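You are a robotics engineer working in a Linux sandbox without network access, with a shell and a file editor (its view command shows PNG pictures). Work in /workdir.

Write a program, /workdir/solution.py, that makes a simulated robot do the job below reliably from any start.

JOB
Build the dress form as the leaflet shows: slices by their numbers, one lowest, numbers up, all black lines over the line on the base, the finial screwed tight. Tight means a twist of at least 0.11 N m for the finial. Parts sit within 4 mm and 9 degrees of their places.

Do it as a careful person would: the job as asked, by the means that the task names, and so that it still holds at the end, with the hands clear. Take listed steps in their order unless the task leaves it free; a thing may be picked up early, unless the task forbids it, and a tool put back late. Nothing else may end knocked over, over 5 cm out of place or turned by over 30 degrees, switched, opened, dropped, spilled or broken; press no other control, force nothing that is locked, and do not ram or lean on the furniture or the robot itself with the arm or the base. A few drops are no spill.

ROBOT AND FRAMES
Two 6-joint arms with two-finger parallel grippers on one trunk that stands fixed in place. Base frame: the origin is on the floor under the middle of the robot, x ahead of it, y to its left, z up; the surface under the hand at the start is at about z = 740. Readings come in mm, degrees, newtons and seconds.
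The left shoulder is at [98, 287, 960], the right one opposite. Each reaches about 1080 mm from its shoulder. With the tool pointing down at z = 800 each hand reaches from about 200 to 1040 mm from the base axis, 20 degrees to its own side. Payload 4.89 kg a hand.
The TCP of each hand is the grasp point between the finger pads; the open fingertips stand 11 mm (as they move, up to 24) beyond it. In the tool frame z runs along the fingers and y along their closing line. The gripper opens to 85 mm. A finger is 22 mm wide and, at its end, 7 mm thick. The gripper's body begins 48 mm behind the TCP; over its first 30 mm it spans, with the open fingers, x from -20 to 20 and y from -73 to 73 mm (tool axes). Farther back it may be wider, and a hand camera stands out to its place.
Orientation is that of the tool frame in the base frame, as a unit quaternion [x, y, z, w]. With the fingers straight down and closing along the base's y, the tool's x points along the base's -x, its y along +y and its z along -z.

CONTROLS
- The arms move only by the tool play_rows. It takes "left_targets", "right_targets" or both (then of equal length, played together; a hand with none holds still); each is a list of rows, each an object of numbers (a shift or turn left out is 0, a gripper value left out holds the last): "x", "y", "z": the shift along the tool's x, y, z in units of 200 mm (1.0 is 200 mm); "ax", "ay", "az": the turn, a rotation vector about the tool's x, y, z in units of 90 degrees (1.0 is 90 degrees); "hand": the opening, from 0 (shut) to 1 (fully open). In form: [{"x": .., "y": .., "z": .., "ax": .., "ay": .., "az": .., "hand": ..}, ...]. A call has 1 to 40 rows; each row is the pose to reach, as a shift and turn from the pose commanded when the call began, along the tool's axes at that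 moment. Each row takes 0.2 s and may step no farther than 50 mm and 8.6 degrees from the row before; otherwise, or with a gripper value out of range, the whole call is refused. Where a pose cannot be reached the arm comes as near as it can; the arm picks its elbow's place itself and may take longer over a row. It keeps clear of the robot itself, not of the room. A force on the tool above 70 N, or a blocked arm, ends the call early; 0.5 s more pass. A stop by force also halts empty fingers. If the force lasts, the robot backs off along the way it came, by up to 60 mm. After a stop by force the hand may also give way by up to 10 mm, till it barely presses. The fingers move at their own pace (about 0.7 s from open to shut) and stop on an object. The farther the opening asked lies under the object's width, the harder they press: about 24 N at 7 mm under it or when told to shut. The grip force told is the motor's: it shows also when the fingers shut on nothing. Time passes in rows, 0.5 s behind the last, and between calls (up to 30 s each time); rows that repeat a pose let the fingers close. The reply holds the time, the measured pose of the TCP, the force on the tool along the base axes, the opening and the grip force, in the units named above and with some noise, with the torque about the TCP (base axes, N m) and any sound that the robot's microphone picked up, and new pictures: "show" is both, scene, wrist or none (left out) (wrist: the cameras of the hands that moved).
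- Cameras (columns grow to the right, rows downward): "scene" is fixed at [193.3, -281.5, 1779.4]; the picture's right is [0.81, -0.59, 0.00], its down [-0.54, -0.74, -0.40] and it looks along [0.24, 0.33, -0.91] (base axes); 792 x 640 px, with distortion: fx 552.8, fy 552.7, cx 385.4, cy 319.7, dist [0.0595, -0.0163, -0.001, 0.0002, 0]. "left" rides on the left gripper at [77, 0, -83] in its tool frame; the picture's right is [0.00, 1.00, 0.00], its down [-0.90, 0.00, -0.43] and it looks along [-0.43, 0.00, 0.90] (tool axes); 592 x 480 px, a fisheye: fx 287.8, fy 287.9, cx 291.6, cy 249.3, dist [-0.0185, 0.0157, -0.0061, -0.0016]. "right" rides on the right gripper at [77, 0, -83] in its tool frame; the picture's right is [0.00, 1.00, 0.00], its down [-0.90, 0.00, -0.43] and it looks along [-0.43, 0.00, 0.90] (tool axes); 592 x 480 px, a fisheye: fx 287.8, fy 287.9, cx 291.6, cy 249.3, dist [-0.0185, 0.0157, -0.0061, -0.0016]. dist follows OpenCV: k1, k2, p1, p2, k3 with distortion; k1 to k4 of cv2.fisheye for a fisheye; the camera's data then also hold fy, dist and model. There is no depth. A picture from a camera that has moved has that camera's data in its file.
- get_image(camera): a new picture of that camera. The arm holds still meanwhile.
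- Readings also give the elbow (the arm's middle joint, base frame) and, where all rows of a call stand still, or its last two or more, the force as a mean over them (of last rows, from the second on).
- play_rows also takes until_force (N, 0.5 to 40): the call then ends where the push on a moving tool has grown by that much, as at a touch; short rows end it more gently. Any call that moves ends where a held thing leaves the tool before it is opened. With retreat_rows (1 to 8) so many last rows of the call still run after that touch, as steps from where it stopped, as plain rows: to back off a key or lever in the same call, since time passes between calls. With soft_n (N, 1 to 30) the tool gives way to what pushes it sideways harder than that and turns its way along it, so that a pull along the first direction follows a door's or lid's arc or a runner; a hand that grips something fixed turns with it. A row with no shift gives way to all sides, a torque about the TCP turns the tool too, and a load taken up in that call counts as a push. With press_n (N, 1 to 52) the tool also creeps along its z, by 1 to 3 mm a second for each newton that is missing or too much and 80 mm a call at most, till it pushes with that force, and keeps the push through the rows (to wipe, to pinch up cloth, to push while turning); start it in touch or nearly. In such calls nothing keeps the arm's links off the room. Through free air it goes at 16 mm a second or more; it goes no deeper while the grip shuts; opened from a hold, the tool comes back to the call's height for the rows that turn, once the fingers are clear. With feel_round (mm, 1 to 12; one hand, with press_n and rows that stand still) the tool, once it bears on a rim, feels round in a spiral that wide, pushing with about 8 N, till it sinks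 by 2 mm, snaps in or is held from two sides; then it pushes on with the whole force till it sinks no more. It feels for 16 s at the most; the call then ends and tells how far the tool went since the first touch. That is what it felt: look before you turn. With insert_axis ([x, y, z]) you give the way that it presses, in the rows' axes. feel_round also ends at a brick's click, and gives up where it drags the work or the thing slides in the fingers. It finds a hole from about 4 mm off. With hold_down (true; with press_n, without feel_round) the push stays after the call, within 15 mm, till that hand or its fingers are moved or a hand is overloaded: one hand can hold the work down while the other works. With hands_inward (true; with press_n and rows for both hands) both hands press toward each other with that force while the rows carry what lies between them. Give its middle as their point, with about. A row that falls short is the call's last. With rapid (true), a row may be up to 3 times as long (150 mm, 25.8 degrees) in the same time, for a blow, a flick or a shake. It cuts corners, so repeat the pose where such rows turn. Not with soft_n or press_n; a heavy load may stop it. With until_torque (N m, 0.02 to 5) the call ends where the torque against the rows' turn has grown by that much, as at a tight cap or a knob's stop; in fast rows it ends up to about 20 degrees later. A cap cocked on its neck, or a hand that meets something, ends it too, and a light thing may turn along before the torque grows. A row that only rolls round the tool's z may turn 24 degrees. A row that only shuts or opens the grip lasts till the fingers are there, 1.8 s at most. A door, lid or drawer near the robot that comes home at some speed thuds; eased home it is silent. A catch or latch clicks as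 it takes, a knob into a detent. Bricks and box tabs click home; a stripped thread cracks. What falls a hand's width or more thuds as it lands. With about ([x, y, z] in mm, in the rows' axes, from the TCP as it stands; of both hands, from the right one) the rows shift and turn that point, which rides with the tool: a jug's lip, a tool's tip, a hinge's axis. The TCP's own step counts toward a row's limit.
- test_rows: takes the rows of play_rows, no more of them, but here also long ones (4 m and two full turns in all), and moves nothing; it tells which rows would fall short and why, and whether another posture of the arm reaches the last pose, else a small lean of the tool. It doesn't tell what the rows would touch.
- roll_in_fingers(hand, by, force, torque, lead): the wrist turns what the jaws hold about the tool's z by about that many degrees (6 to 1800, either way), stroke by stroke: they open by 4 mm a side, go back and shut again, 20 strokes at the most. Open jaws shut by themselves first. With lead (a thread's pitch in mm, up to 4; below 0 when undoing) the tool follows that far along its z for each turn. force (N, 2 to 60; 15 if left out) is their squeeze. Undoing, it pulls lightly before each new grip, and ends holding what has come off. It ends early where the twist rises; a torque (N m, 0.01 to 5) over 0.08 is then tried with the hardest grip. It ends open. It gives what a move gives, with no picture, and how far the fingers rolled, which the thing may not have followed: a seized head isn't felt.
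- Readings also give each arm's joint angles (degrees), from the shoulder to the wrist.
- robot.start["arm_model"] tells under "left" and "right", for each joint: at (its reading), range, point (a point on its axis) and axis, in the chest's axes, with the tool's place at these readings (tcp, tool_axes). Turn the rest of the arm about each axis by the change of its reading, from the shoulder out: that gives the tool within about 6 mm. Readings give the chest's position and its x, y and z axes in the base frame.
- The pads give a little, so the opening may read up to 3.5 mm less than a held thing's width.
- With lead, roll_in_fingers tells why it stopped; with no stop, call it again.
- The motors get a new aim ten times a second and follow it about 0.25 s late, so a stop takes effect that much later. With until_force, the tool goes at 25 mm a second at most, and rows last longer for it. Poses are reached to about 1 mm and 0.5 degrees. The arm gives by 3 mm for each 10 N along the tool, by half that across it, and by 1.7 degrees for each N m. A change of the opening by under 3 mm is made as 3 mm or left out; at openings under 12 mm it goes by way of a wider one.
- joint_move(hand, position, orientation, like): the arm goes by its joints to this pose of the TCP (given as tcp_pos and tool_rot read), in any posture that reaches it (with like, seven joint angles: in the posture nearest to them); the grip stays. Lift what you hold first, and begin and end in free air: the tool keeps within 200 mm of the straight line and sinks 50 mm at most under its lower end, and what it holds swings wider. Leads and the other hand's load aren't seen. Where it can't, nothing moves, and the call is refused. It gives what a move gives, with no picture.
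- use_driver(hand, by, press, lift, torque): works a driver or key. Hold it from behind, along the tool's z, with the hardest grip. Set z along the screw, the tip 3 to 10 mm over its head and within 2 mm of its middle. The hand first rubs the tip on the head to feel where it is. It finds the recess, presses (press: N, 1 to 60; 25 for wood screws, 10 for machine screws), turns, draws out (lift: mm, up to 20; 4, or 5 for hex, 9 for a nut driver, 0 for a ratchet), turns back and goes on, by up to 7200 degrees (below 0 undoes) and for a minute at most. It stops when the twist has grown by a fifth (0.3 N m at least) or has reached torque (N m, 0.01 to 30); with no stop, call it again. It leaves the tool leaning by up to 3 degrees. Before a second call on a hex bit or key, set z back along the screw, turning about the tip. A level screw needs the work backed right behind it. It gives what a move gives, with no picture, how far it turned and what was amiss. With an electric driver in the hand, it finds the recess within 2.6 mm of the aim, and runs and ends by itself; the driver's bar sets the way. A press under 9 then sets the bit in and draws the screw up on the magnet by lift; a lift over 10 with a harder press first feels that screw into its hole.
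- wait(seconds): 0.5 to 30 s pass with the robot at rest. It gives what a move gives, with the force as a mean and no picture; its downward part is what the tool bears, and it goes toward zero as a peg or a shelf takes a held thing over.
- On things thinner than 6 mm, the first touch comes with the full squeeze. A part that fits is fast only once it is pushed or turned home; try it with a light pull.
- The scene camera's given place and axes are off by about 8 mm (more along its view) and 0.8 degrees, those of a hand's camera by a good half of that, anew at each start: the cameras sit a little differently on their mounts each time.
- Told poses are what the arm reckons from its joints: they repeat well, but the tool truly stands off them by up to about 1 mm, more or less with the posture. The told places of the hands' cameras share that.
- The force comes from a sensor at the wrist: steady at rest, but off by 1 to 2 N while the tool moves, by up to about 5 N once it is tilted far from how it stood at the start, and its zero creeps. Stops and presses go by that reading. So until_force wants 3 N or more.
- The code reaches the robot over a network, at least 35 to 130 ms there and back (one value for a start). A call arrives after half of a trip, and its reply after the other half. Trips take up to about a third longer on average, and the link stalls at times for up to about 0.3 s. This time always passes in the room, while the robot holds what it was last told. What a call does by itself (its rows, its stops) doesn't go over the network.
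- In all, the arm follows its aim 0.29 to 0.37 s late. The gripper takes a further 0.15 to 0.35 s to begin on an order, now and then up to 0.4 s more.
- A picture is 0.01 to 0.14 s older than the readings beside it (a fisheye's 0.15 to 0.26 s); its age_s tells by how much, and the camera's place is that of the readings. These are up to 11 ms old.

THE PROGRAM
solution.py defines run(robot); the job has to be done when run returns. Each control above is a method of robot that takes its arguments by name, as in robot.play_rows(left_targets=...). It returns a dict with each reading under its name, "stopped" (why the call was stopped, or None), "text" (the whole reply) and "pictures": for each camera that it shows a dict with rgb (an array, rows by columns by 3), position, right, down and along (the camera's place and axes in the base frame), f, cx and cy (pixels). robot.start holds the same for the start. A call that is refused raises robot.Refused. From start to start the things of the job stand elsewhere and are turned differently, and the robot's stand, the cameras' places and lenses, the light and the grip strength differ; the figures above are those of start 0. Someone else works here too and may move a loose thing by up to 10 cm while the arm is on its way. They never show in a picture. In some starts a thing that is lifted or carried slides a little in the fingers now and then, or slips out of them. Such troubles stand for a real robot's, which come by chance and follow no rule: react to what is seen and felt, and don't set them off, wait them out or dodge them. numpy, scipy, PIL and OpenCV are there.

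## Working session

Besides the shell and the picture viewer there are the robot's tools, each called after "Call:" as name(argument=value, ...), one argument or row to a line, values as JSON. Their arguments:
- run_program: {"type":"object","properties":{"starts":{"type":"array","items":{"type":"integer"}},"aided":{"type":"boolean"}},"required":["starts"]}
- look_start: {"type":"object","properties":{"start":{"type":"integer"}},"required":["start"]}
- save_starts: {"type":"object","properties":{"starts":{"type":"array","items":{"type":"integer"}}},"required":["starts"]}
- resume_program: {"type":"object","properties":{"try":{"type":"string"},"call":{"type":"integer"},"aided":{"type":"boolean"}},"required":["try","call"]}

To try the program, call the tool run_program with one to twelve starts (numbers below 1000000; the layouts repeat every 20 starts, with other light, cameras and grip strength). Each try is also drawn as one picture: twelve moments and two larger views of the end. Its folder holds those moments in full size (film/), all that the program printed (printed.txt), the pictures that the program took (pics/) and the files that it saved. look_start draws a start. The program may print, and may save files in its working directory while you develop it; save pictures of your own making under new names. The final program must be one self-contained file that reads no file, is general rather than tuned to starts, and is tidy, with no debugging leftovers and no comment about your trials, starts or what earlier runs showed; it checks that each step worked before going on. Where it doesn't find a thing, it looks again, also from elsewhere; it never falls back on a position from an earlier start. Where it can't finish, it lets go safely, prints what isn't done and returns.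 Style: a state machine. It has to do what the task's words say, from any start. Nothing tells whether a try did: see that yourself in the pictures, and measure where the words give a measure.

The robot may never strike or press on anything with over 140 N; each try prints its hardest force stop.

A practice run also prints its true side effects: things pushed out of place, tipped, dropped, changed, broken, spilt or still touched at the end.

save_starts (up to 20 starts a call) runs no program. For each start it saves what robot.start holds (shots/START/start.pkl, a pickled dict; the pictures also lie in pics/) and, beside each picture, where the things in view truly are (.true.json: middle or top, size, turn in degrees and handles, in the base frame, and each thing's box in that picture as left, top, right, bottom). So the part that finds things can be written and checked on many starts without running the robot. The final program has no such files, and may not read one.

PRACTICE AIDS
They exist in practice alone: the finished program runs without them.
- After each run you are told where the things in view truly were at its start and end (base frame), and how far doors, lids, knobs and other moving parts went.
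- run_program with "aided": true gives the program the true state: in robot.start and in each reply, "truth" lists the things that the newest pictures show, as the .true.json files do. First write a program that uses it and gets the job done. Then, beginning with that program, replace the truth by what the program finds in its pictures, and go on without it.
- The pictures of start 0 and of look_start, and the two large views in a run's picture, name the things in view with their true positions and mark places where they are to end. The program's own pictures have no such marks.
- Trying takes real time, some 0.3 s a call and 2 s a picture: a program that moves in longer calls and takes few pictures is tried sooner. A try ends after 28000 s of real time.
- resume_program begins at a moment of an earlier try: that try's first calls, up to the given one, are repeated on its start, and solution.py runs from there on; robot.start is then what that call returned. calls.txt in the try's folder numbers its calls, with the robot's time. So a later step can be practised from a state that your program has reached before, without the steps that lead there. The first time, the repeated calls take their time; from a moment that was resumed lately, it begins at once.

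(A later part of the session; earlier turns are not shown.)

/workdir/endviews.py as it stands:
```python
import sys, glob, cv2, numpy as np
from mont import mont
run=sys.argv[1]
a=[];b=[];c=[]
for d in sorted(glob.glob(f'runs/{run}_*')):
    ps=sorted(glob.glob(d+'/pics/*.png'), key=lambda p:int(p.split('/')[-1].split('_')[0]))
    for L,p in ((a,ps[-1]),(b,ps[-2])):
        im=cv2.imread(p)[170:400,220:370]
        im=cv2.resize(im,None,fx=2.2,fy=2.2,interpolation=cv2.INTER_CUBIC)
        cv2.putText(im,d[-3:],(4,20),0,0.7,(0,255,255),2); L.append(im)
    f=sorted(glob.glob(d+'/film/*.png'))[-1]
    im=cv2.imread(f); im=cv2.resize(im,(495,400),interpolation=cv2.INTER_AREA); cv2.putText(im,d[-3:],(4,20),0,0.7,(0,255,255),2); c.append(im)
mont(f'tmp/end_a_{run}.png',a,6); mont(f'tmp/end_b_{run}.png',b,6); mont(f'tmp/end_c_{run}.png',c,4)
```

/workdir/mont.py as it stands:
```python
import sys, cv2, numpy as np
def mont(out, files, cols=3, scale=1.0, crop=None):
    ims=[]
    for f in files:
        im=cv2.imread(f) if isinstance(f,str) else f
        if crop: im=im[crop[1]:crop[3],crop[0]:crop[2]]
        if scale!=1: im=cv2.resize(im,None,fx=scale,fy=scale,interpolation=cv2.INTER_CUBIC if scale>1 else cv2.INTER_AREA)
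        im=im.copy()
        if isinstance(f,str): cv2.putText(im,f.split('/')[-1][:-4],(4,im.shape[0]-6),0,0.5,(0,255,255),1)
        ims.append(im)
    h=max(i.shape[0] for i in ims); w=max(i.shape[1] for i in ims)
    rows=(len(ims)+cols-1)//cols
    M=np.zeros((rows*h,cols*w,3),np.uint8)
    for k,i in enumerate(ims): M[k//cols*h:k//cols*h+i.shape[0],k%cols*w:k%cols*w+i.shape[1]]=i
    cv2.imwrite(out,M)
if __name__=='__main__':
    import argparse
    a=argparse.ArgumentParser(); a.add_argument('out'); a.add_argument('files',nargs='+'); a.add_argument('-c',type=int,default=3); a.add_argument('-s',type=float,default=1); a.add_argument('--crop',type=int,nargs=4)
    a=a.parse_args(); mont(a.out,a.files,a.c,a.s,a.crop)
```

Call:
run_program(
  starts=[303,305,307,308,310,311,314,316,401,404,406,418],
  aided=false,
)

```text
start 303: the program ran to its end; ended at 1356 s after 648 calls; force stops 0; side effects: none; picture: runs/034_start303/film.png
truly, at the start (base frame, mm): dress form base middle [489.0, -95.0, 875.0], turned -87.0 degrees; stem ball middle [354.0, -285.0, 762.0], turned -91.0 degrees; pin dish middle [465.0, 175.0, 754.0], turned -68.0 degrees; stem column middle [384.0, 1.0, 761.0], turned 29.0 degrees; hip plate middle [466.0, -275.0, 752.0], turned 75.0 degrees; body slice middle [399.0, -477.0, 754.0], turned 33.0 degrees; body slice middle [280.0, 157.0, 754.0], turned -81.0 degrees; body slice middle [273.0, -262.0, 754.0], turned 121.0 degrees; body slice middle [340.0, 315.0, 752.0], turned -178.0 degrees; body slice middle [435.0, 95.0, 754.0], turned -177.0 degrees; body slice middle [286.0, -490.0, 754.0], turned -84.0 degrees; body slice middle [269.0, 256.0, 754.0], turned -84.0 degrees; body slice middle [367.0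, -362.0, 754.0], turned 168.0 degrees; body slice middle [352.0, 163.0, 754.0], turned -87.0 degrees; body slice middle [277.0, -390.0, 754.0], turned -84.0 degrees; body slice middle [440.0, 267.0, 754.0], turned -33.0 degrees
truly, at the end (base frame, mm): dress form base middle [489.0, -95.0, 875.0], turned -87.0 degrees; stem ball middle [489.0, -95.0, 774.0], turned -95.0 degrees; pin dish middle [490.0, -95.0, 794.0], turned -65.0 degrees; stem column middle [489.0, -94.0, 808.0], turned 9.0 degrees; hip plate middle [489.0, -95.0, 830.0], turned 94.0 degrees; body slice middle [491.0, -94.0, 841.0], turned -87.0 degrees; body slice middle [491.0, -94.0, 853.0], turned -87.0 degrees; body slice middle [491.0, -95.0, 864.0], turned -87.0 degrees; body slice middle [491.0, -94.0, 876.0], turned -87.0 degrees; body slice middle [489.0, -95.0, 888.0], turned -87.0 degrees; body slice middle [489.0, -95.0, 900.0], turned -87.0 degrees; body slice middle [488.0, -95.0, 912.0], turned -87.0 degrees; body slice middle [486.0, -95.0, 924.0], turned -87.0 degrees; body slice middle [486.0, -95.0, 936.0], turned -87.0 degrees; body slice middle [486.0, -95.0, 948.0], turned -87.0 degrees; body slice middle [488.0, -95.0, 960.0], turned -87.0 degrees
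The dress form is built.

start 305: the program ran to its end; ended at 1259 s after 594 calls; force stops 0; side effects: none; picture: runs/034_start305/film.png
truly, at the start (base frame, mm): dress form base middle [432.0, -73.0, 875.0], turned 69.0 degrees; stem ball middle [370.0, -247.0, 762.0], turned -95.0 degrees; pin dish middle [425.0, 227.0, 754.0], turned -93.0 degrees; stem column middle [497.0, 180.0, 765.0], turned 50.0 degrees; hip plate middle [463.0, -245.0, 752.0], turned -124.0 degrees; body slice middle [371.0, -447.0, 754.0], turned -89.0 degrees; body slice middle [270.0, 225.0, 754.0], turned -85.0 degrees; body slice middle [263.0, -247.0, 754.0], turned 105.0 degrees; body slice middle [327.0, 345.0, 754.0], turned 95.0 degrees; body slice middle [490.0, 94.0, 754.0], turned -161.0 degrees; body slice middle [277.0, -477.0, 754.0], turned -83.0 degrees; body slice middle [232.0, 346.0, 754.0], turned 89.0 degrees; body slice middle [370.0, -322.0, 754.0], turned 58.0 degrees; body slice middle [343.0, 226.0, 754.0], turned -91.0 degrees; body slice middle [287.0, -347.0, 754.0], turned -87.0 degrees; body slice middle [473.0, 326.0, 754.0], turned 166.0 degrees
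truly, at the end (base frame, mm): dress form base middle [432.0, -73.0, 875.0], turned 69.0 degrees; pin dish middle [433.0, -73.0, 794.0], turned -94.0 degrees; hip plate middle [432.0, -74.0, 830.0], turned -112.0 degrees; body slice middle [430.0, -73.0, 841.0], turned 69.0 degrees; body slice middle [430.0, -73.0, 853.0], turned 69.0 degrees; body slice middle [430.0, -73.0, 864.0], turned 69.0 degrees; body slice middle [431.0, -73.0, 876.0], turned 69.0 degrees; body slice middle [432.0, -73.0, 888.0], turned 69.0 degrees; body slice middle [433.0, -74.0, 900.0], turned 69.0 degrees; body slice middle [433.0, -73.0, 912.0], turned 69.0 degrees; body slice middle [435.0, -75.0, 924.0], turned 69.0 degrees; body slice middle [435.0, -75.0, 936.0], turned 69.0 degrees; body slice middle [435.0, -75.0, 948.0], turned 68.0 degrees; body slice middle [433.0, -74.0, 960.0], turned 69.0 degrees; body slice middle [432.0, -73.0, 972.0], turned 69.0 degrees; neck middle [432.0, -74.0, 984.0], turned -142.0 degrees
The dress form is built.

start 307: the program ran to its end; ended at 1407 s after 696 calls; force stops 0; side effects: none; picture: runs/034_start307/film.png
truly, at the start (base frame, mm): dress form base middle [577.0, -3.0, 875.0], turned -128.0 degrees; stem ball middle [476.0, -188.0, 762.0], turned -78.0 degrees; pin dish middle [626.0, 294.0, 754.0], turned 116.0 degrees; stem column middle [453.0, 191.0, 765.0], turned 102.0 degrees; hip plate middle [659.0, -239.0, 751.0], turned 64.0 degrees; body slice middle [456.0, -369.0, 754.0], turned -89.0 degrees; body slice middle [381.0, 267.0, 754.0], turned -87.0 degrees; body slice middle [380.0, -129.0, 754.0], turned -51.0 degrees; body slice middle [461.0, 397.0, 754.0], turned -36.0 degrees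; body slice middle [574.0, 155.0, 754.0], turned 159.0 degrees; body slice middle [352.0, -421.0, 752.0], turned -125.0 degrees; body slice middle [352.0, 366.0, 754.0], turned -65.0 degrees; body slice middle [491.0, -274.0, 754.0], turned -100.0 degrees; body slice middle [454.0, 265.0, 754.0], turned -92.0 degrees; body slice middle [373.0, -267.0, 754.0], turned -88.0 degrees; body slice middle [537.0, 364.0, 754.0], turned -92.0 degrees
truly, at the end (base frame, mm): dress form base middle [578.0, -3.0, 875.0], turned -128.0 degrees; stem ball middle [578.0, -3.0, 774.0], turned -97.0 degrees; pin dish middle [579.0, -2.0, 794.0], turned 24.0 degrees; stem column middle [578.0, -3.0, 808.0], turned 97.0 degrees; hip plate middle [578.0, -3.0, 830.0], turned 51.0 degrees; body slice middle [580.0, -4.0, 841.0], turned -128.0 degrees; body slice middle [580.0, -4.0, 853.0], turned -128.0 degrees; body slice middle [579.0, -4.0, 864.0], turned -128.0 degrees; body slice middle [578.0, -3.0, 876.0], turned -128.0 degrees; body slice middle [577.0, -3.0, 888.0], turned -128.0 degrees; body slice middle [577.0, -2.0, 900.0], turned -128.0 degrees; body slice middle [577.0, -2.0, 912.0], turned -128.0 degrees; body slice middle [575.0, 0.0, 924.0], turned -128.0 degrees; body slice middle [575.0, 0.0, 936.0], turned -128.0 degrees; body slice middle [575.0, 0.0, 948.0], turned -127.0 degrees; body slice middle [577.0, -2.0, 960.0], turned -128.0 degrees
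The dress form is built.

start 308: the program ran to its end; ended at 1349 s after 633 calls; force stops 0; side effects: none; picture: runs/034_start308/film.png
truly, at the start (base frame, mm): dress form base middle [466.0, -74.0, 875.0], turned 176.0 degrees; stem ball middle [448.0, -432.0, 762.0], turned -67.0 degrees; pin dish middle [469.0, 214.0, 754.0], turned 16.0 degrees; stem column middle [363.0, 133.0, 765.0], turned -9.0 degrees; hip plate middle [409.0, -211.0, 752.0], turned -95.0 degrees; body slice middle [347.0, -450.0, 754.0], turned -45.0 degrees; body slice middle [260.0, 232.0, 754.0], turned 104.0 degrees; body slice middle [282.0, -212.0, 754.0], turned -112.0 degrees; body slice middle [374.0, 314.0, 754.0], turned -102.0 degrees; body slice middle [439.0, 109.0, 754.0], turned -98.0 degrees; body slice middle [245.0, -444.0, 754.0], turned -155.0 degrees; body slice middle [311.0, 371.0, 752.0], turned 72.0 degrees; body slice middle [330.0, -313.0, 754.0], turned -94.0 degrees; body slice middle [356.0, 221.0, 754.0], turned 109.0 degrees; body slice middle [240.0, -330.0, 754.0], turned 73.0 degrees; body slice middle [527.0, 337.0, 754.0], turned 161.0 degrees
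truly, at the end (base frame, mm): dress form base middle [466.0, -74.0, 875.0], turned 176.0 degrees; pin dish middle [466.0, -74.0, 794.0], turned 50.0 degrees; stem column middle [467.0, -74.0, 808.0], turned -75.0 degrees; hip plate middle [466.0, -74.0, 830.0], turned 175.0 degrees; body slice middle [466.0, -76.0, 841.0], turned 176.0 degrees; body slice middle [466.0, -76.0, 853.0], turned 175.0 degrees; body slice middle [465.0, -76.0, 864.0], turned 175.0 degrees; body slice middle [465.0, -75.0, 876.0], turned 176.0 degrees; body slice middle [466.0, -74.0, 888.0], turned 175.0 degrees; body slice middle [465.0, -74.0, 900.0], turned 176.0 degrees; body slice middle [466.0, -73.0, 912.0], turned 176.0 degrees; body slice middle [466.0, -71.0, 924.0], turned 175.0 degrees; body slice middle [466.0, -70.0, 936.0], turned 175.0 degrees; body slice middle [466.0, -70.0, 948.0], turned 176.0 degrees; body slice middle [466.0, -73.0, 960.0], turned 176.0 degrees; body slice middle [466.0, -74.0, 972.0], turned 176.0 degrees
The dress form is built.

start 310: the program ran to its end; ended at 1459 s after 698 calls; force stops 0; side effects: none; picture: runs/034_start310/film.png
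truly, at the start (base frame, mm): dress form base middle [571.0, -117.0, 875.0], turned -169.0 degrees; stem ball middle [621.0, -296.0, 762.0], turned 105.0 degrees; pin dish middle [649.0, 169.0, 754.0], turned -145.0 degrees; stem column middle [690.0, 24.0, 753.0], turned -73.0 degrees; hip plate middle [471.0, -243.0, 752.0], turned -96.0 degrees; body slice middle [448.0, -511.0, 753.0], turned 54.0 degrees; body slice middle [390.0, 181.0, 754.0], turned -89.0 degrees; body slice middle [379.0, -237.0, 754.0], turned -4.0 degrees; body slice middle [515.0, 285.0, 754.0], turned -179.0 degrees; body slice middle [570.0, 21.0, 753.0], turned -132.0 degrees; body slice middle [339.0, -475.0, 754.0], turned -159.0 degrees; body slice middle [362.0, 290.0, 754.0], turned -106.0 degrees; body slice middle [441.0, -325.0, 754.0], turned -85.0 degrees; body slice middle [462.0, 177.0, 754.0], turned -95.0 degrees; body slice middle [344.0, -356.0, 754.0], turned -44.0 degrees; body slice middle [637.0, 266.0, 754.0], turned 41.0 degrees
truly, at the end (base frame, mm): dress form base middle [571.0, -117.0, 875.0], turned -169.0 degrees; stem ball middle [572.0, -118.0, 774.0], turned 149.0 degrees; pin dish middle [572.0, -117.0, 794.0], turned 139.0 degrees; stem column middle [571.0, -117.0, 808.0], turned 143.0 degrees; hip plate middle [571.0, -117.0, 830.0], turned 11.0 degrees; body slice middle [572.0, -119.0, 841.0], turned -169.0 degrees; body slice middle [572.0, -119.0, 853.0], turned -169.0 degrees; body slice middle [572.0, -119.0, 864.0], turned -168.0 degrees; body slice middle [572.0, -119.0, 876.0], turned -169.0 degrees; body slice middle [571.0, -117.0, 888.0], turned -169.0 degrees; body slice middle [571.0, -117.0, 900.0], turned -169.0 degrees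; body slice middle [571.0, -116.0, 912.0], turned -170.0 degrees; body slice middle [571.0, -114.0, 924.0], turned -169.0 degrees; body slice middle [571.0, -113.0, 936.0], turned -169.0 degrees; body slice middle [571.0, -114.0, 948.0], turned -169.0 degrees; body slice middle [572.0, -116.0, 960.0], turned -169.0 degrees
The dress form is built.

start 311: the program ran to its end; ended at 1408 s after 670 calls; force stops 0; side effects: none; picture: runs/034_start311/film.png
truly, at the start (base frame, mm): dress form base middle [490.0, -22.0, 875.0], turned 143.0 degrees; stem ball middle [554.0, -218.0, 762.0], turned -41.0 degrees; pin dish middle [597.0, 314.0, 754.0], turned -10.0 degrees; stem column middle [633.0, 137.0, 753.0], turned -88.0 degrees; hip plate middle [473.0, -180.0, 752.0], turned -93.0 degrees; body slice middle [412.0, -385.0, 754.0], turned -84.0 degrees; body slice middle [329.0, 265.0, 754.0], turned -86.0 degrees; body slice middle [317.0, -193.0, 754.0], turned -91.0 degrees; body slice middle [407.0, 365.0, 754.0], turned -98.0 degrees; body slice middle [440.0, 145.0, 754.0], turned 138.0 degrees; body slice middle [331.0, -392.0, 754.0], turned -82.0 degrees; body slice middle [326.0, 365.0, 754.0], turned -89.0 degrees; body slice middle [398.0, -286.0, 754.0], turned -92.0 degrees; body slice middle [402.0, 265.0, 754.0], turned -91.0 degrees; body slice middle [320.0, -293.0, 754.0], turned -82.0 degrees; body slice middle [484.0, 365.0, 754.0], turned -91.0 degrees
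truly, at the end (base frame, mm): dress form base middle [491.0, -23.0, 875.0], turned 143.0 degrees; pin dish middle [490.0, -23.0, 794.0], turned 11.0 degrees; stem column middle [491.0, -23.0, 808.0], turned 179.0 degrees; hip plate middle [491.0, -24.0, 830.0], turned -37.0 degrees; body slice middle [490.0, -25.0, 841.0], turned 142.0 degrees; body slice middle [489.0, -25.0, 853.0], turned 144.0 degrees; body slice middle [489.0, -25.0, 864.0], turned 143.0 degrees; body slice middle [490.0, -24.0, 876.0], turned 143.0 degrees; body slice middle [490.0, -23.0, 888.0], turned 143.0 degrees; body slice middle [491.0, -23.0, 900.0], turned 143.0 degrees; body slice middle [491.0, -23.0, 912.0], turned 143.0 degrees; body slice middle [492.0, -20.0, 924.0], turned 143.0 degrees; body slice middle [493.0, -20.0, 936.0], turned 143.0 degrees; body slice middle [493.0, -20.0, 948.0], turned 143.0 degrees; body slice middle [491.0, -22.0, 960.0], turned 143.0 degrees; body slice middle [491.0, -24.0, 972.0], turned 142.0 degrees
The dress form is built.

start 314: the program ran to its end; ended at 1372 s after 657 calls; force stops 0; side effects: none; picture: runs/034_start314/film.png
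truly, at the start (base frame, mm): dress form base middle [693.0, 12.0, 875.0], turned -99.0 degrees; stem ball middle [608.0, -119.0, 757.0], turned -151.0 degrees; pin dish middle [697.0, 269.0, 754.0], turned -2.0 degrees; stem column middle [579.0, 207.0, 765.0], turned -86.0 degrees; hip plate middle [624.0, -220.0, 752.0], turned -24.0 degrees; body slice middle [617.0, -434.0, 753.0], turned 74.0 degrees; body slice middle [508.0, 283.0, 754.0], turned 57.0 degrees; body slice middle [494.0, -181.0, 754.0], turned 82.0 degrees; body slice middle [623.0, 365.0, 754.0], turned -65.0 degrees; body slice middle [677.0, 141.0, 754.0], turned -155.0 degrees; body slice middle [494.0, -400.0, 754.0], turned 16.0 degrees; body slice middle [497.0, 394.0, 754.0], turned -6.0 degrees; body slice middle [603.0, -341.0, 754.0], turned -10.0 degrees; body slice middle [594.0, 274.0, 754.0], turned -93.0 degrees; body slice middle [521.0, -288.0, 754.0], turned -84.0 degrees; body slice middle [735.0, 407.0, 754.0], turned 32.0 degrees
truly, at the end (base frame, mm): dress form base middle [693.0, 12.0, 875.0], turned -99.0 degrees; stem ball middle [693.0, 13.0, 774.0], turned 126.0 degrees; pin dish middle [692.0, 11.0, 794.0], turned 18.0 degrees; stem column middle [693.0, 13.0, 808.0], turned -105.0 degrees; hip plate middle [693.0, 12.0, 830.0], turned -100.0 degrees; body slice middle [695.0, 11.0, 841.0], turned -99.0 degrees; body slice middle [695.0, 12.0, 853.0], turned -99.0 degrees; body slice middle [695.0, 12.0, 864.0], turned -99.0 degrees; body slice middle [694.0, 12.0, 876.0], turned -99.0 degrees; body slice middle [693.0, 12.0, 888.0], turned -100.0 degrees; body slice middle [692.0, 12.0, 900.0], turned -99.0 degrees; body slice middle [692.0, 12.0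, 912.0], turned -99.0 degrees; body slice middle [689.0, 12.0, 924.0], turned -99.0 degrees; body slice middle [689.0, 12.0, 936.0], turned -99.0 degrees; body slice middle [689.0, 12.0, 948.0], turned -99.0 degrees; body slice middle [692.0, 12.0, 960.0], turned -99.0 degrees
The dress form is built.

start 316: the program ran to its end; ended at 1242 s after 606 calls; force stops 0; side effects: none; picture: runs/034_start316/film.png
truly, at the start (base frame, mm): dress form base middle [536.0, -52.0, 875.0], turned 112.0 degrees; stem ball middle [422.0, -183.0, 762.0], turned 39.0 degrees; pin dish middle [476.0, 211.0, 754.0], turned -101.0 degrees; stem column middle [534.0, 148.0, 765.0], turned 14.0 degrees; hip plate middle [516.0, -185.0, 752.0], turned -123.0 degrees; body slice middle [423.0, -485.0, 751.0], turned -38.0 degrees; body slice middle [321.0, 231.0, 754.0], turned -93.0 degrees; body slice middle [307.0, -215.0, 754.0], turned 126.0 degrees; body slice middle [411.0, 320.0, 754.0], turned -105.0 degrees; body slice middle [451.0, 102.0, 754.0], turned -43.0 degrees; body slice middle [307.0, -485.0, 750.0], turned -175.0 degrees; body slice middle [331.0, 331.0, 754.0], turned -96.0 degrees; body slice middle [403.0, -324.0, 754.0], turned -96.0 degrees; body slice middle [394.0, 222.0, 754.0], turned -99.0 degrees; body slice middle [323.0, -325.0, 754.0], turned -87.0 degrees; body slice middle [488.0, 311.0, 754.0], turned -99.0 degrees
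truly, at the end (base frame, mm): dress form base middle [536.0, -52.0, 875.0], turned 112.0 degrees; stem ball middle [537.0, -52.0, 774.0], turned -145.0 degrees; pin dish middle [537.0, -52.0, 794.0], turned -99.0 degrees; stem column middle [537.0, -52.0, 808.0], turned 106.0 degrees; hip plate middle [536.0, -52.0, 830.0], turned -68.0 degrees; body slice middle [535.0, -53.0, 841.0], turned 112.0 degrees; body slice middle [535.0, -52.0, 853.0], turned 112.0 degrees; body slice middle [535.0, -53.0, 864.0], turned 112.0 degrees; body slice middle [535.0, -53.0, 876.0], turned 113.0 degrees; body slice middle [537.0, -52.0, 888.0], turned 111.0 degrees; body slice middle [537.0, -52.0, 900.0], turned 112.0 degrees; body slice middle [538.0, -51.0, 912.0], turned 112.0 degrees; body slice middle [540.0, -50.0, 924.0], turned 113.0 degrees; body slice middle [540.0, -51.0, 936.0], turned 113.0 degrees; body slice middle [540.0, -51.0, 948.0], turned 113.0 degrees; body slice middle [537.0, -51.0, 960.0], turned 112.0 degrees
Lost from the fingers: slice 6.
The dress form is built.

start 401: the program ran to its end; ended at 1412 s after 688 calls; force stops 0; side effects: none; picture: runs/034_start401/film.png
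truly, at the start (base frame, mm): dress form base middle [493.0, -96.0, 875.0], turned -58.0 degrees; stem ball middle [395.0, -305.0, 762.0], turned -135.0 degrees; pin dish middle [521.0, 180.0, 754.0], turned 32.0 degrees; stem column middle [554.0, 279.0, 765.0], turned -148.0 degrees; hip plate middle [478.0, -233.0, 750.0], turned -179.0 degrees; body slice middle [436.0, -511.0, 754.0], turned 8.0 degrees; body slice middle [290.0, 150.0, 754.0], turned -85.0 degrees; body slice middle [316.0, -239.0, 752.0], turned 74.0 degrees; body slice middle [380.0, 259.0, 754.0], turned -96.0 degrees; body slice middle [460.0, 87.0, 754.0], turned 23.0 degrees; body slice middle [309.0, -514.0, 754.0], turned -148.0 degrees; body slice middle [302.0, 273.0, 754.0], turned -172.0 degrees; body slice middle [431.0, -424.0, 754.0], turned -115.0 degrees; body slice middle [378.0, 159.0, 754.0], turned -89.0 degrees; body slice middle [319.0, -400.0, 754.0], turned -83.0 degrees; body slice middle [454.0, 319.0, 752.0], turned -66.0 degrees
truly, at the end (base frame, mm): dress form base middle [493.0, -96.0, 875.0], turned -58.0 degrees; stem ball middle [493.0, -97.0, 774.0], turned -163.0 degrees; pin dish middle [492.0, -97.0, 794.0], turned 101.0 degrees; stem column middle [493.0, -96.0, 808.0], turned 116.0 degrees; hip plate middle [492.0, -96.0, 830.0], turned -58.0 degrees; body slice middle [494.0, -95.0, 841.0], turned -58.0 degrees; body slice middle [494.0, -95.0, 853.0], turned -58.0 degrees; body slice middle [494.0, -95.0, 864.0], turned -57.0 degrees; body slice middle [494.0, -95.0, 876.0], turned -58.0 degrees; body slice middle [492.0, -96.0, 888.0], turned -58.0 degrees; body slice middle [492.0, -96.0, 900.0], turned -59.0 degrees; body slice middle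 [492.0, -97.0, 912.0], turned -58.0 degrees; body slice middle [490.0, -98.0, 924.0], turned -58.0 degrees; body slice middle [489.0, -98.0, 936.0], turned -58.0 degrees; body slice middle [490.0, -98.0, 948.0], turned -58.0 degrees; body slice middle [492.0, -97.0, 960.0], turned -58.0 degrees
The dress form is built.

start 404: the program ran to its end; ended at 1403 s after 686 calls; force stops 0; side effects: none; picture: runs/034_start404/film.png
truly, at the start (base frame, mm): dress form base middle [464.0, -148.0, 875.0], turned -15.0 degrees; stem ball middle [443.0, -568.0, 762.0], turned 35.0 degrees; pin dish middle [503.0, 117.0, 754.0], turned -138.0 degrees; stem column middle [524.0, 11.0, 765.0], turned -15.0 degrees; hip plate middle [481.0, -316.0, 752.0], turned 4.0 degrees; body slice middle [355.0, -566.0, 754.0], turned -142.0 degrees; body slice middle [279.0, 115.0, 754.0], turned -86.0 degrees; body slice middle [246.0, -300.0, 754.0], turned 110.0 degrees; body slice middle [357.0, 215.0, 754.0], turned -98.0 degrees; body slice middle [435.0, 15.0, 754.0], turned -94.0 degrees; body slice middle [256.0, -514.0, 754.0], turned -167.0 degrees; body slice middle [277.0, 243.0, 754.0], turned -171.0 degrees; body slice middle [397.0, -455.0, 754.0], turned 158.0 degrees; body slice middle [387.0, 111.0, 754.0], turned -72.0 degrees; body slice middle [269.0, -421.0, 754.0], turned 95.0 degrees; body slice middle [487.0, 265.0, 753.0], turned -39.0 degrees
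truly, at the end (base frame, mm): dress form base middle [464.0, -148.0, 875.0], turned -16.0 degrees; stem ball middle [464.0, -148.0, 774.0], turned -48.0 degrees; pin dish middle [465.0, -148.0, 794.0], turned -111.0 degrees; stem column middle [465.0, -148.0, 808.0], turned -14.0 degrees; hip plate middle [464.0, -147.0, 830.0], turned -16.0 degrees; body slice middle [465.0, -146.0, 841.0], turned -16.0 degrees; body slice middle [465.0, -146.0, 853.0], turned -16.0 degrees; body slice middle [465.0, -145.0, 864.0], turned -16.0 degrees; body slice middle [465.0, -146.0, 876.0], turned -15.0 degrees; body slice middle [464.0, -147.0, 888.0], turned -16.0 degrees; body slice middle [464.0, -148.0, 900.0], turned -16.0 degrees; body slice middle [464.0, -148.0, 912.0], turned -15.0 degrees; body slice middle [463.0, -151.0, 924.0], turned -16.0 degrees; body slice middle [463.0, -151.0, 936.0], turned -15.0 degrees; body slice middle [463.0, -151.0, 948.0], turned -15.0 degrees; body slice middle [464.0, -149.0, 960.0], turned -16.0 degrees
Lost from the fingers: slice 5.
The dress form is built.

start 406: the program ran to its end; ended at 1499 s after 715 calls; force stops 0; side effects: none; picture: runs/034_start406/film.png
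truly, at the start (base frame, mm): dress form base middle [716.0, -65.0, 875.0], turned 56.0 degrees; stem ball middle [743.0, -212.0, 762.0], turned 21.0 degrees; pin dish middle [821.0, 227.0, 754.0], turned -30.0 degrees; stem column middle [634.0, 103.0, 765.0], turned -105.0 degrees; hip plate middle [715.0, -273.0, 752.0], turned 178.0 degrees; body slice middle [644.0, -447.0, 754.0], turned -90.0 degrees; body slice middle [565.0, 241.0, 754.0], turned -105.0 degrees; body slice middle [571.0, -245.0, 754.0], turned -97.0 degrees; body slice middle [654.0, 362.0, 754.0], turned -145.0 degrees; body slice middle [730.0, 122.0, 754.0], turned -96.0 degrees; body slice middle [541.0, -471.0, 754.0], turned -65.0 degrees; body slice middle [577.0, 326.0, 754.0], turned -91.0 degrees; body slice middle [655.0, -362.0, 754.0], turned -3.0 degrees; body slice middle [650.0, 224.0, 754.0], turned -93.0 degrees; body slice middle [562.0, -345.0, 754.0], turned -89.0 degrees; body slice middle [750.0, 328.0, 754.0], turned -121.0 degrees
truly, at the end (base frame, mm): dress form base middle [716.0, -65.0, 875.0], turned 55.0 degrees; stem ball middle [716.0, -65.0, 774.0], turned 18.0 degrees; pin dish middle [716.0, -65.0, 794.0], turned -19.0 degrees; stem column middle [716.0, -65.0, 808.0], turned -50.0 degrees; hip plate middle [715.0, -65.0, 830.0], turned -125.0 degrees; body slice middle [714.0, -64.0, 841.0], turned 55.0 degrees; body slice middle [714.0, -64.0, 853.0], turned 55.0 degrees; body slice middle [714.0, -64.0, 864.0], turned 55.0 degrees; body slice middle [715.0, -64.0, 876.0], turned 55.0 degrees; body slice middle [715.0, -65.0, 888.0], turned 54.0 degrees; body slice middle [716.0, -66.0, 900.0], turned 55.0 degrees; body slice middle [716.0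, -66.0, 912.0], turned 56.0 degrees; body slice middle [718.0, -67.0, 924.0], turned 55.0 degrees; body slice middle [719.0, -67.0, 936.0], turned 56.0 degrees; body slice middle [719.0, -67.0, 948.0], turned 56.0 degrees; body slice middle [716.0, -66.0, 960.0], turned 55.0 degrees
The dress form is built.

start 418: the program ran to its end; ended at 1174 s after 564 calls; force stops 0; side effects: none; picture: runs/034_start418/film.png
truly, at the start (base frame, mm): dress form base middle [436.0, -52.0, 875.0], turned -94.0 degrees; stem ball middle [356.0, -225.0, 762.0], turned -94.0 degrees; pin dish middle [435.0, 209.0, 754.0], turned -101.0 degrees; stem column middle [518.0, 167.0, 765.0], turned 148.0 degrees; hip plate middle [442.0, -191.0, 752.0], turned -100.0 degrees; body slice middle [396.0, -479.0, 752.0], turned -153.0 degrees; body slice middle [265.0, 249.0, 754.0], turned 90.0 degrees; body slice middle [279.0, -225.0, 754.0], turned -96.0 degrees; body slice middle [370.0, 319.0, 754.0], turned -106.0 degrees; body slice middle [415.0, 71.0, 754.0], turned 175.0 degrees; body slice middle [284.0, -457.0, 754.0], turned -122.0 degrees; body slice middle [289.0, 351.0, 754.0], turned 89.0 degrees; body slice middle [352.0, -325.0, 754.0], turned -96.0 degrees; body slice middle [352.0, 220.0, 754.0], turned -99.0 degrees; body slice middle [273.0, -325.0, 754.0], turned -87.0 degrees; body slice middle [488.0, 342.0, 754.0], turned -70.0 degrees
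truly, at the end (base frame, mm): dress form base middle [437.0, -53.0, 875.0], turned -96.0 degrees; pin dish middle [438.0, -53.0, 794.0], turned -110.0 degrees; stem column middle [437.0, -52.0, 808.0], turned 155.0 degrees; hip plate middle [438.0, -53.0, 830.0], turned -96.0 degrees; body slice middle [440.0, -53.0, 841.0], turned -96.0 degrees; body slice middle [439.0, -53.0, 853.0], turned -96.0 degrees; body slice middle [440.0, -53.0, 864.0], turned -95.0 degrees; body slice middle [439.0, -53.0, 876.0], turned -94.0 degrees; body slice middle [438.0, -53.0, 888.0], turned -96.0 degrees; body slice middle [437.0, -53.0, 900.0], turned -93.0 degrees; body slice middle [437.0, -53.0, 912.0], turned -96.0 degrees; body slice middle [434.0, -53.0, 924.0], turned -94.0 degrees; body slice middle [434.0, -53.0, 936.0], turned -94.0 degrees; body slice middle [434.0, -53.0, 948.0], turned -94.0 degrees; body slice middle [437.0, -53.0, 960.0], turned -95.0 degrees; body slice middle [438.0, -53.0, 972.0], turned -94.0 degrees
Lost from the fingers: slice 5.
Lost from the fingers: slice 7.
The dress form is built.
```

```bash
cd /workdir; python3 endviews.py 034; cmp solution.py tmp/final_v3.py && cmp solution.py runs/034_start303/solution.py && echo "solution.py is the tested file"; grep -c "Lost from" runs/033_*/printed.txt runs/034_*/printed.txt | grep -v ":0"; cat runs/033_*/printed.txt runs/034_*/printed.txt | grep -c "Lost from"; cat runs/033_*/printed.txt runs/034_*/printed.txt | grep -c "is built"
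```

```text
solution.py is the tested file
runs/033_start301/printed.txt:3
runs/033_start302/printed.txt:1
runs/033_start304/printed.txt:2
runs/033_start306/printed.txt:1
runs/033_start315/printed.txt:1
runs/033_start318/printed.txt:1
runs/034_start316/printed.txt:1
runs/034_start404/printed.txt:1
runs/034_start418/printed.txt:2
13
24
```

View /workdir/tmp/end_a_034.png

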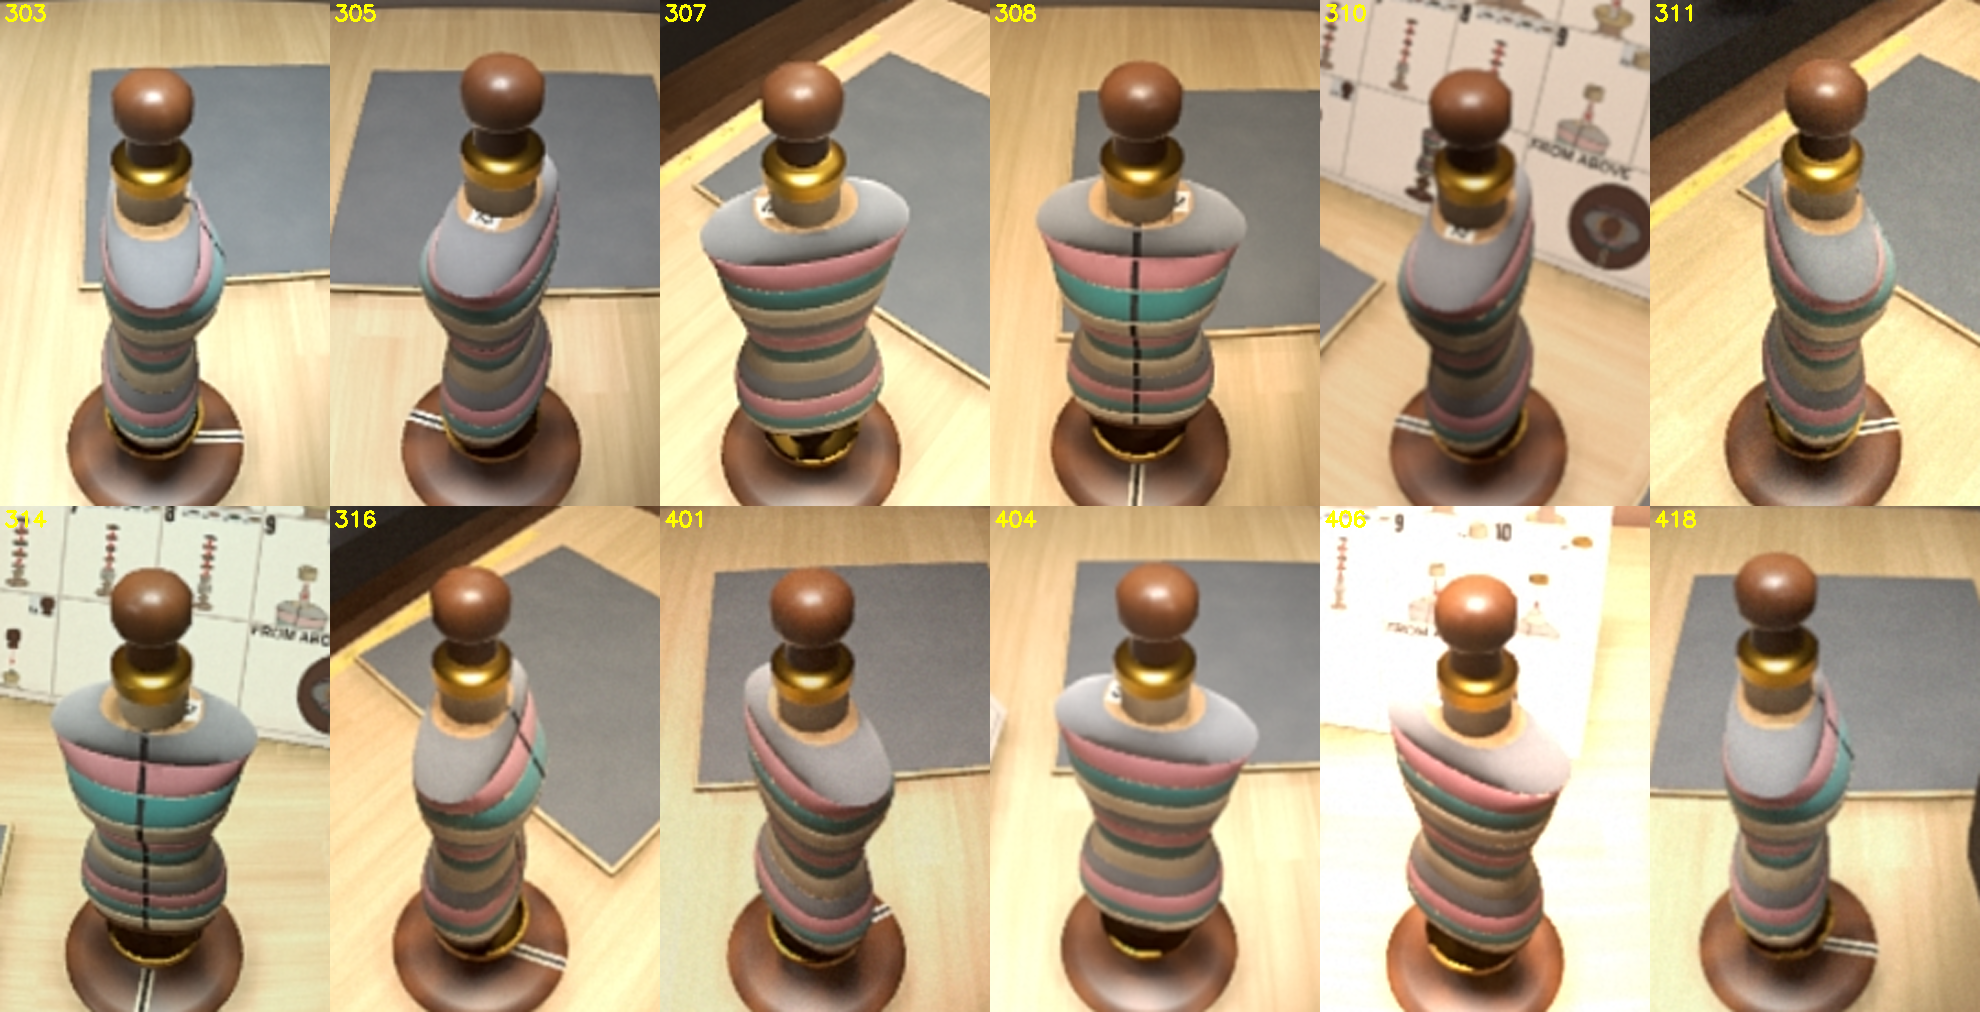

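View /workdir/tmp/end_c_034.png

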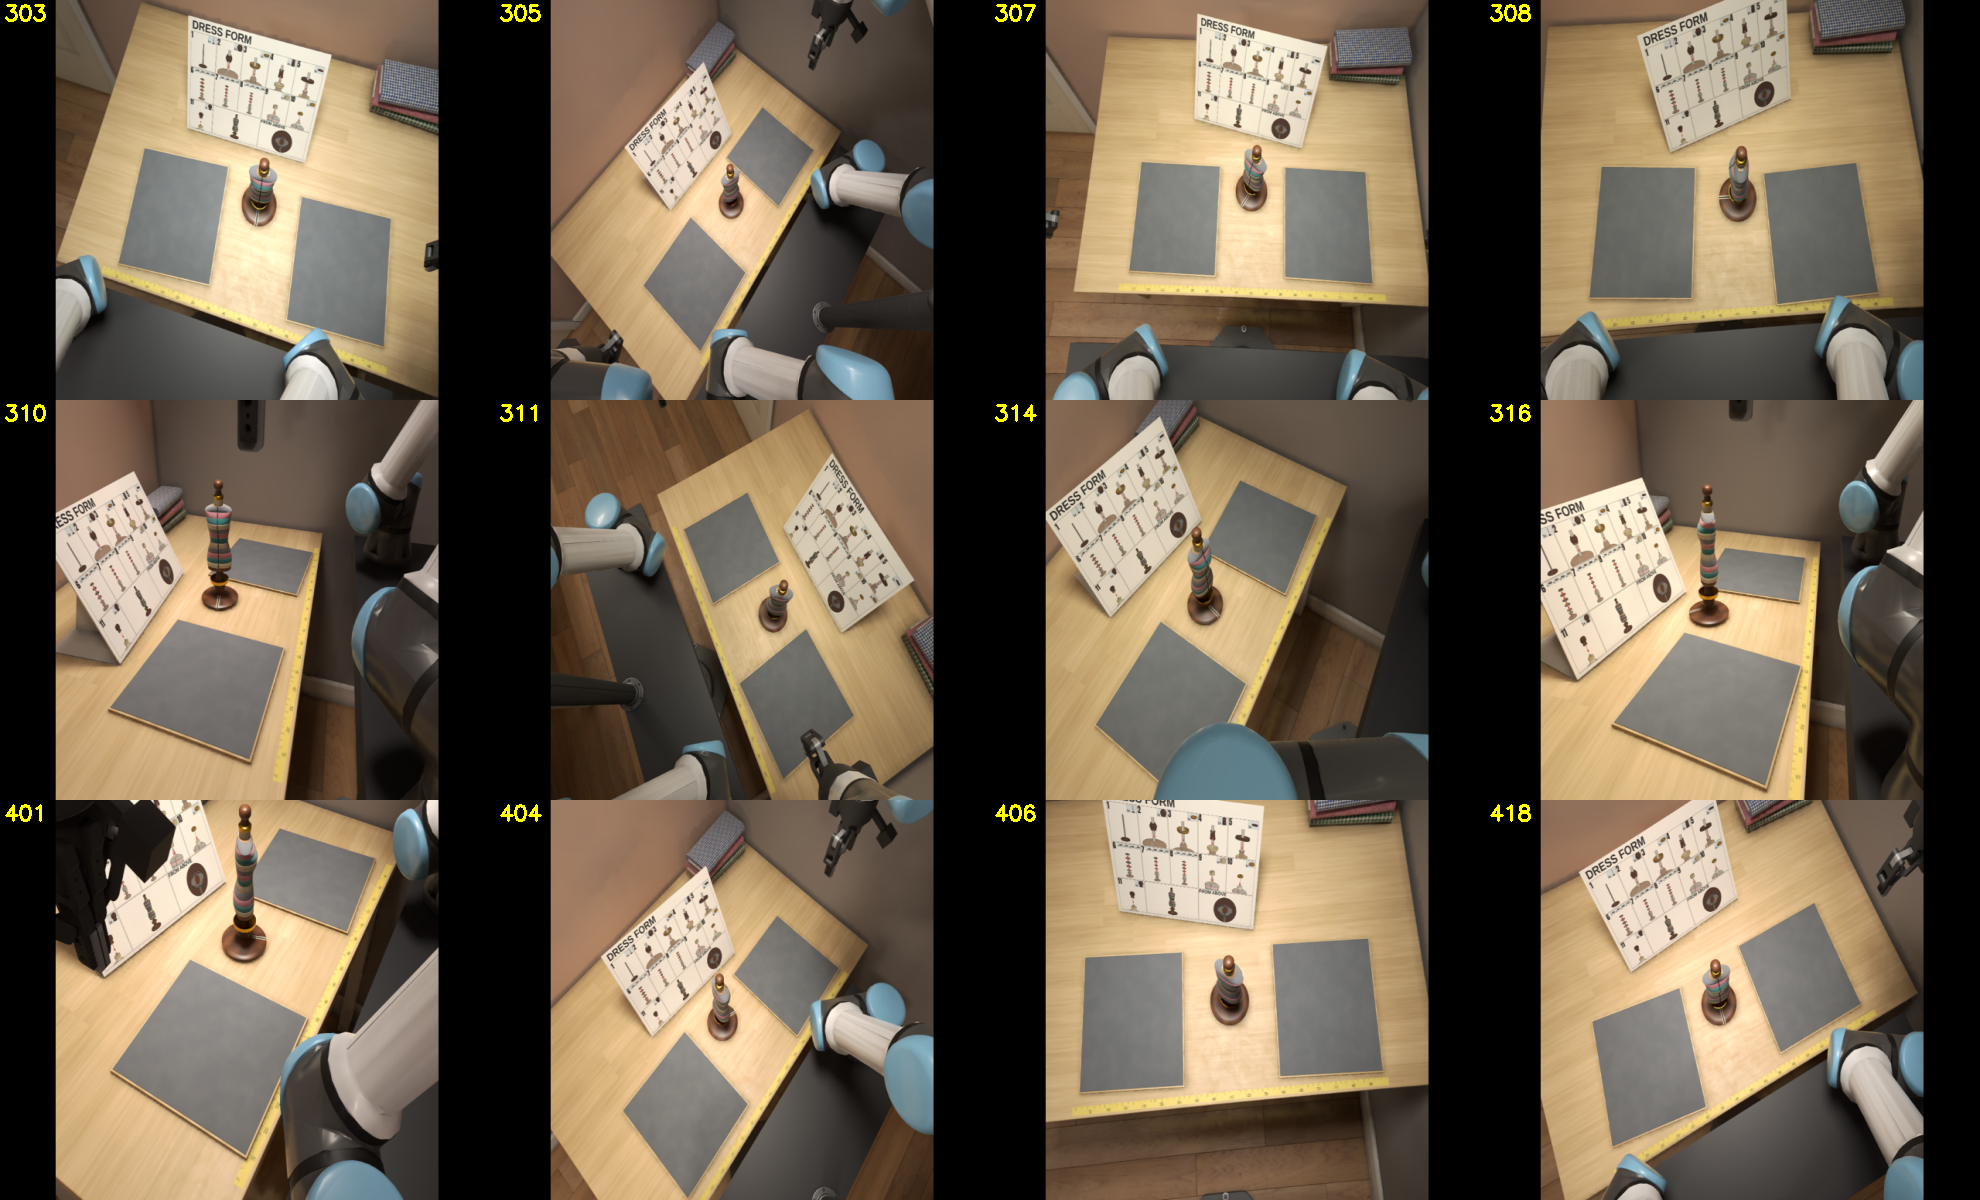

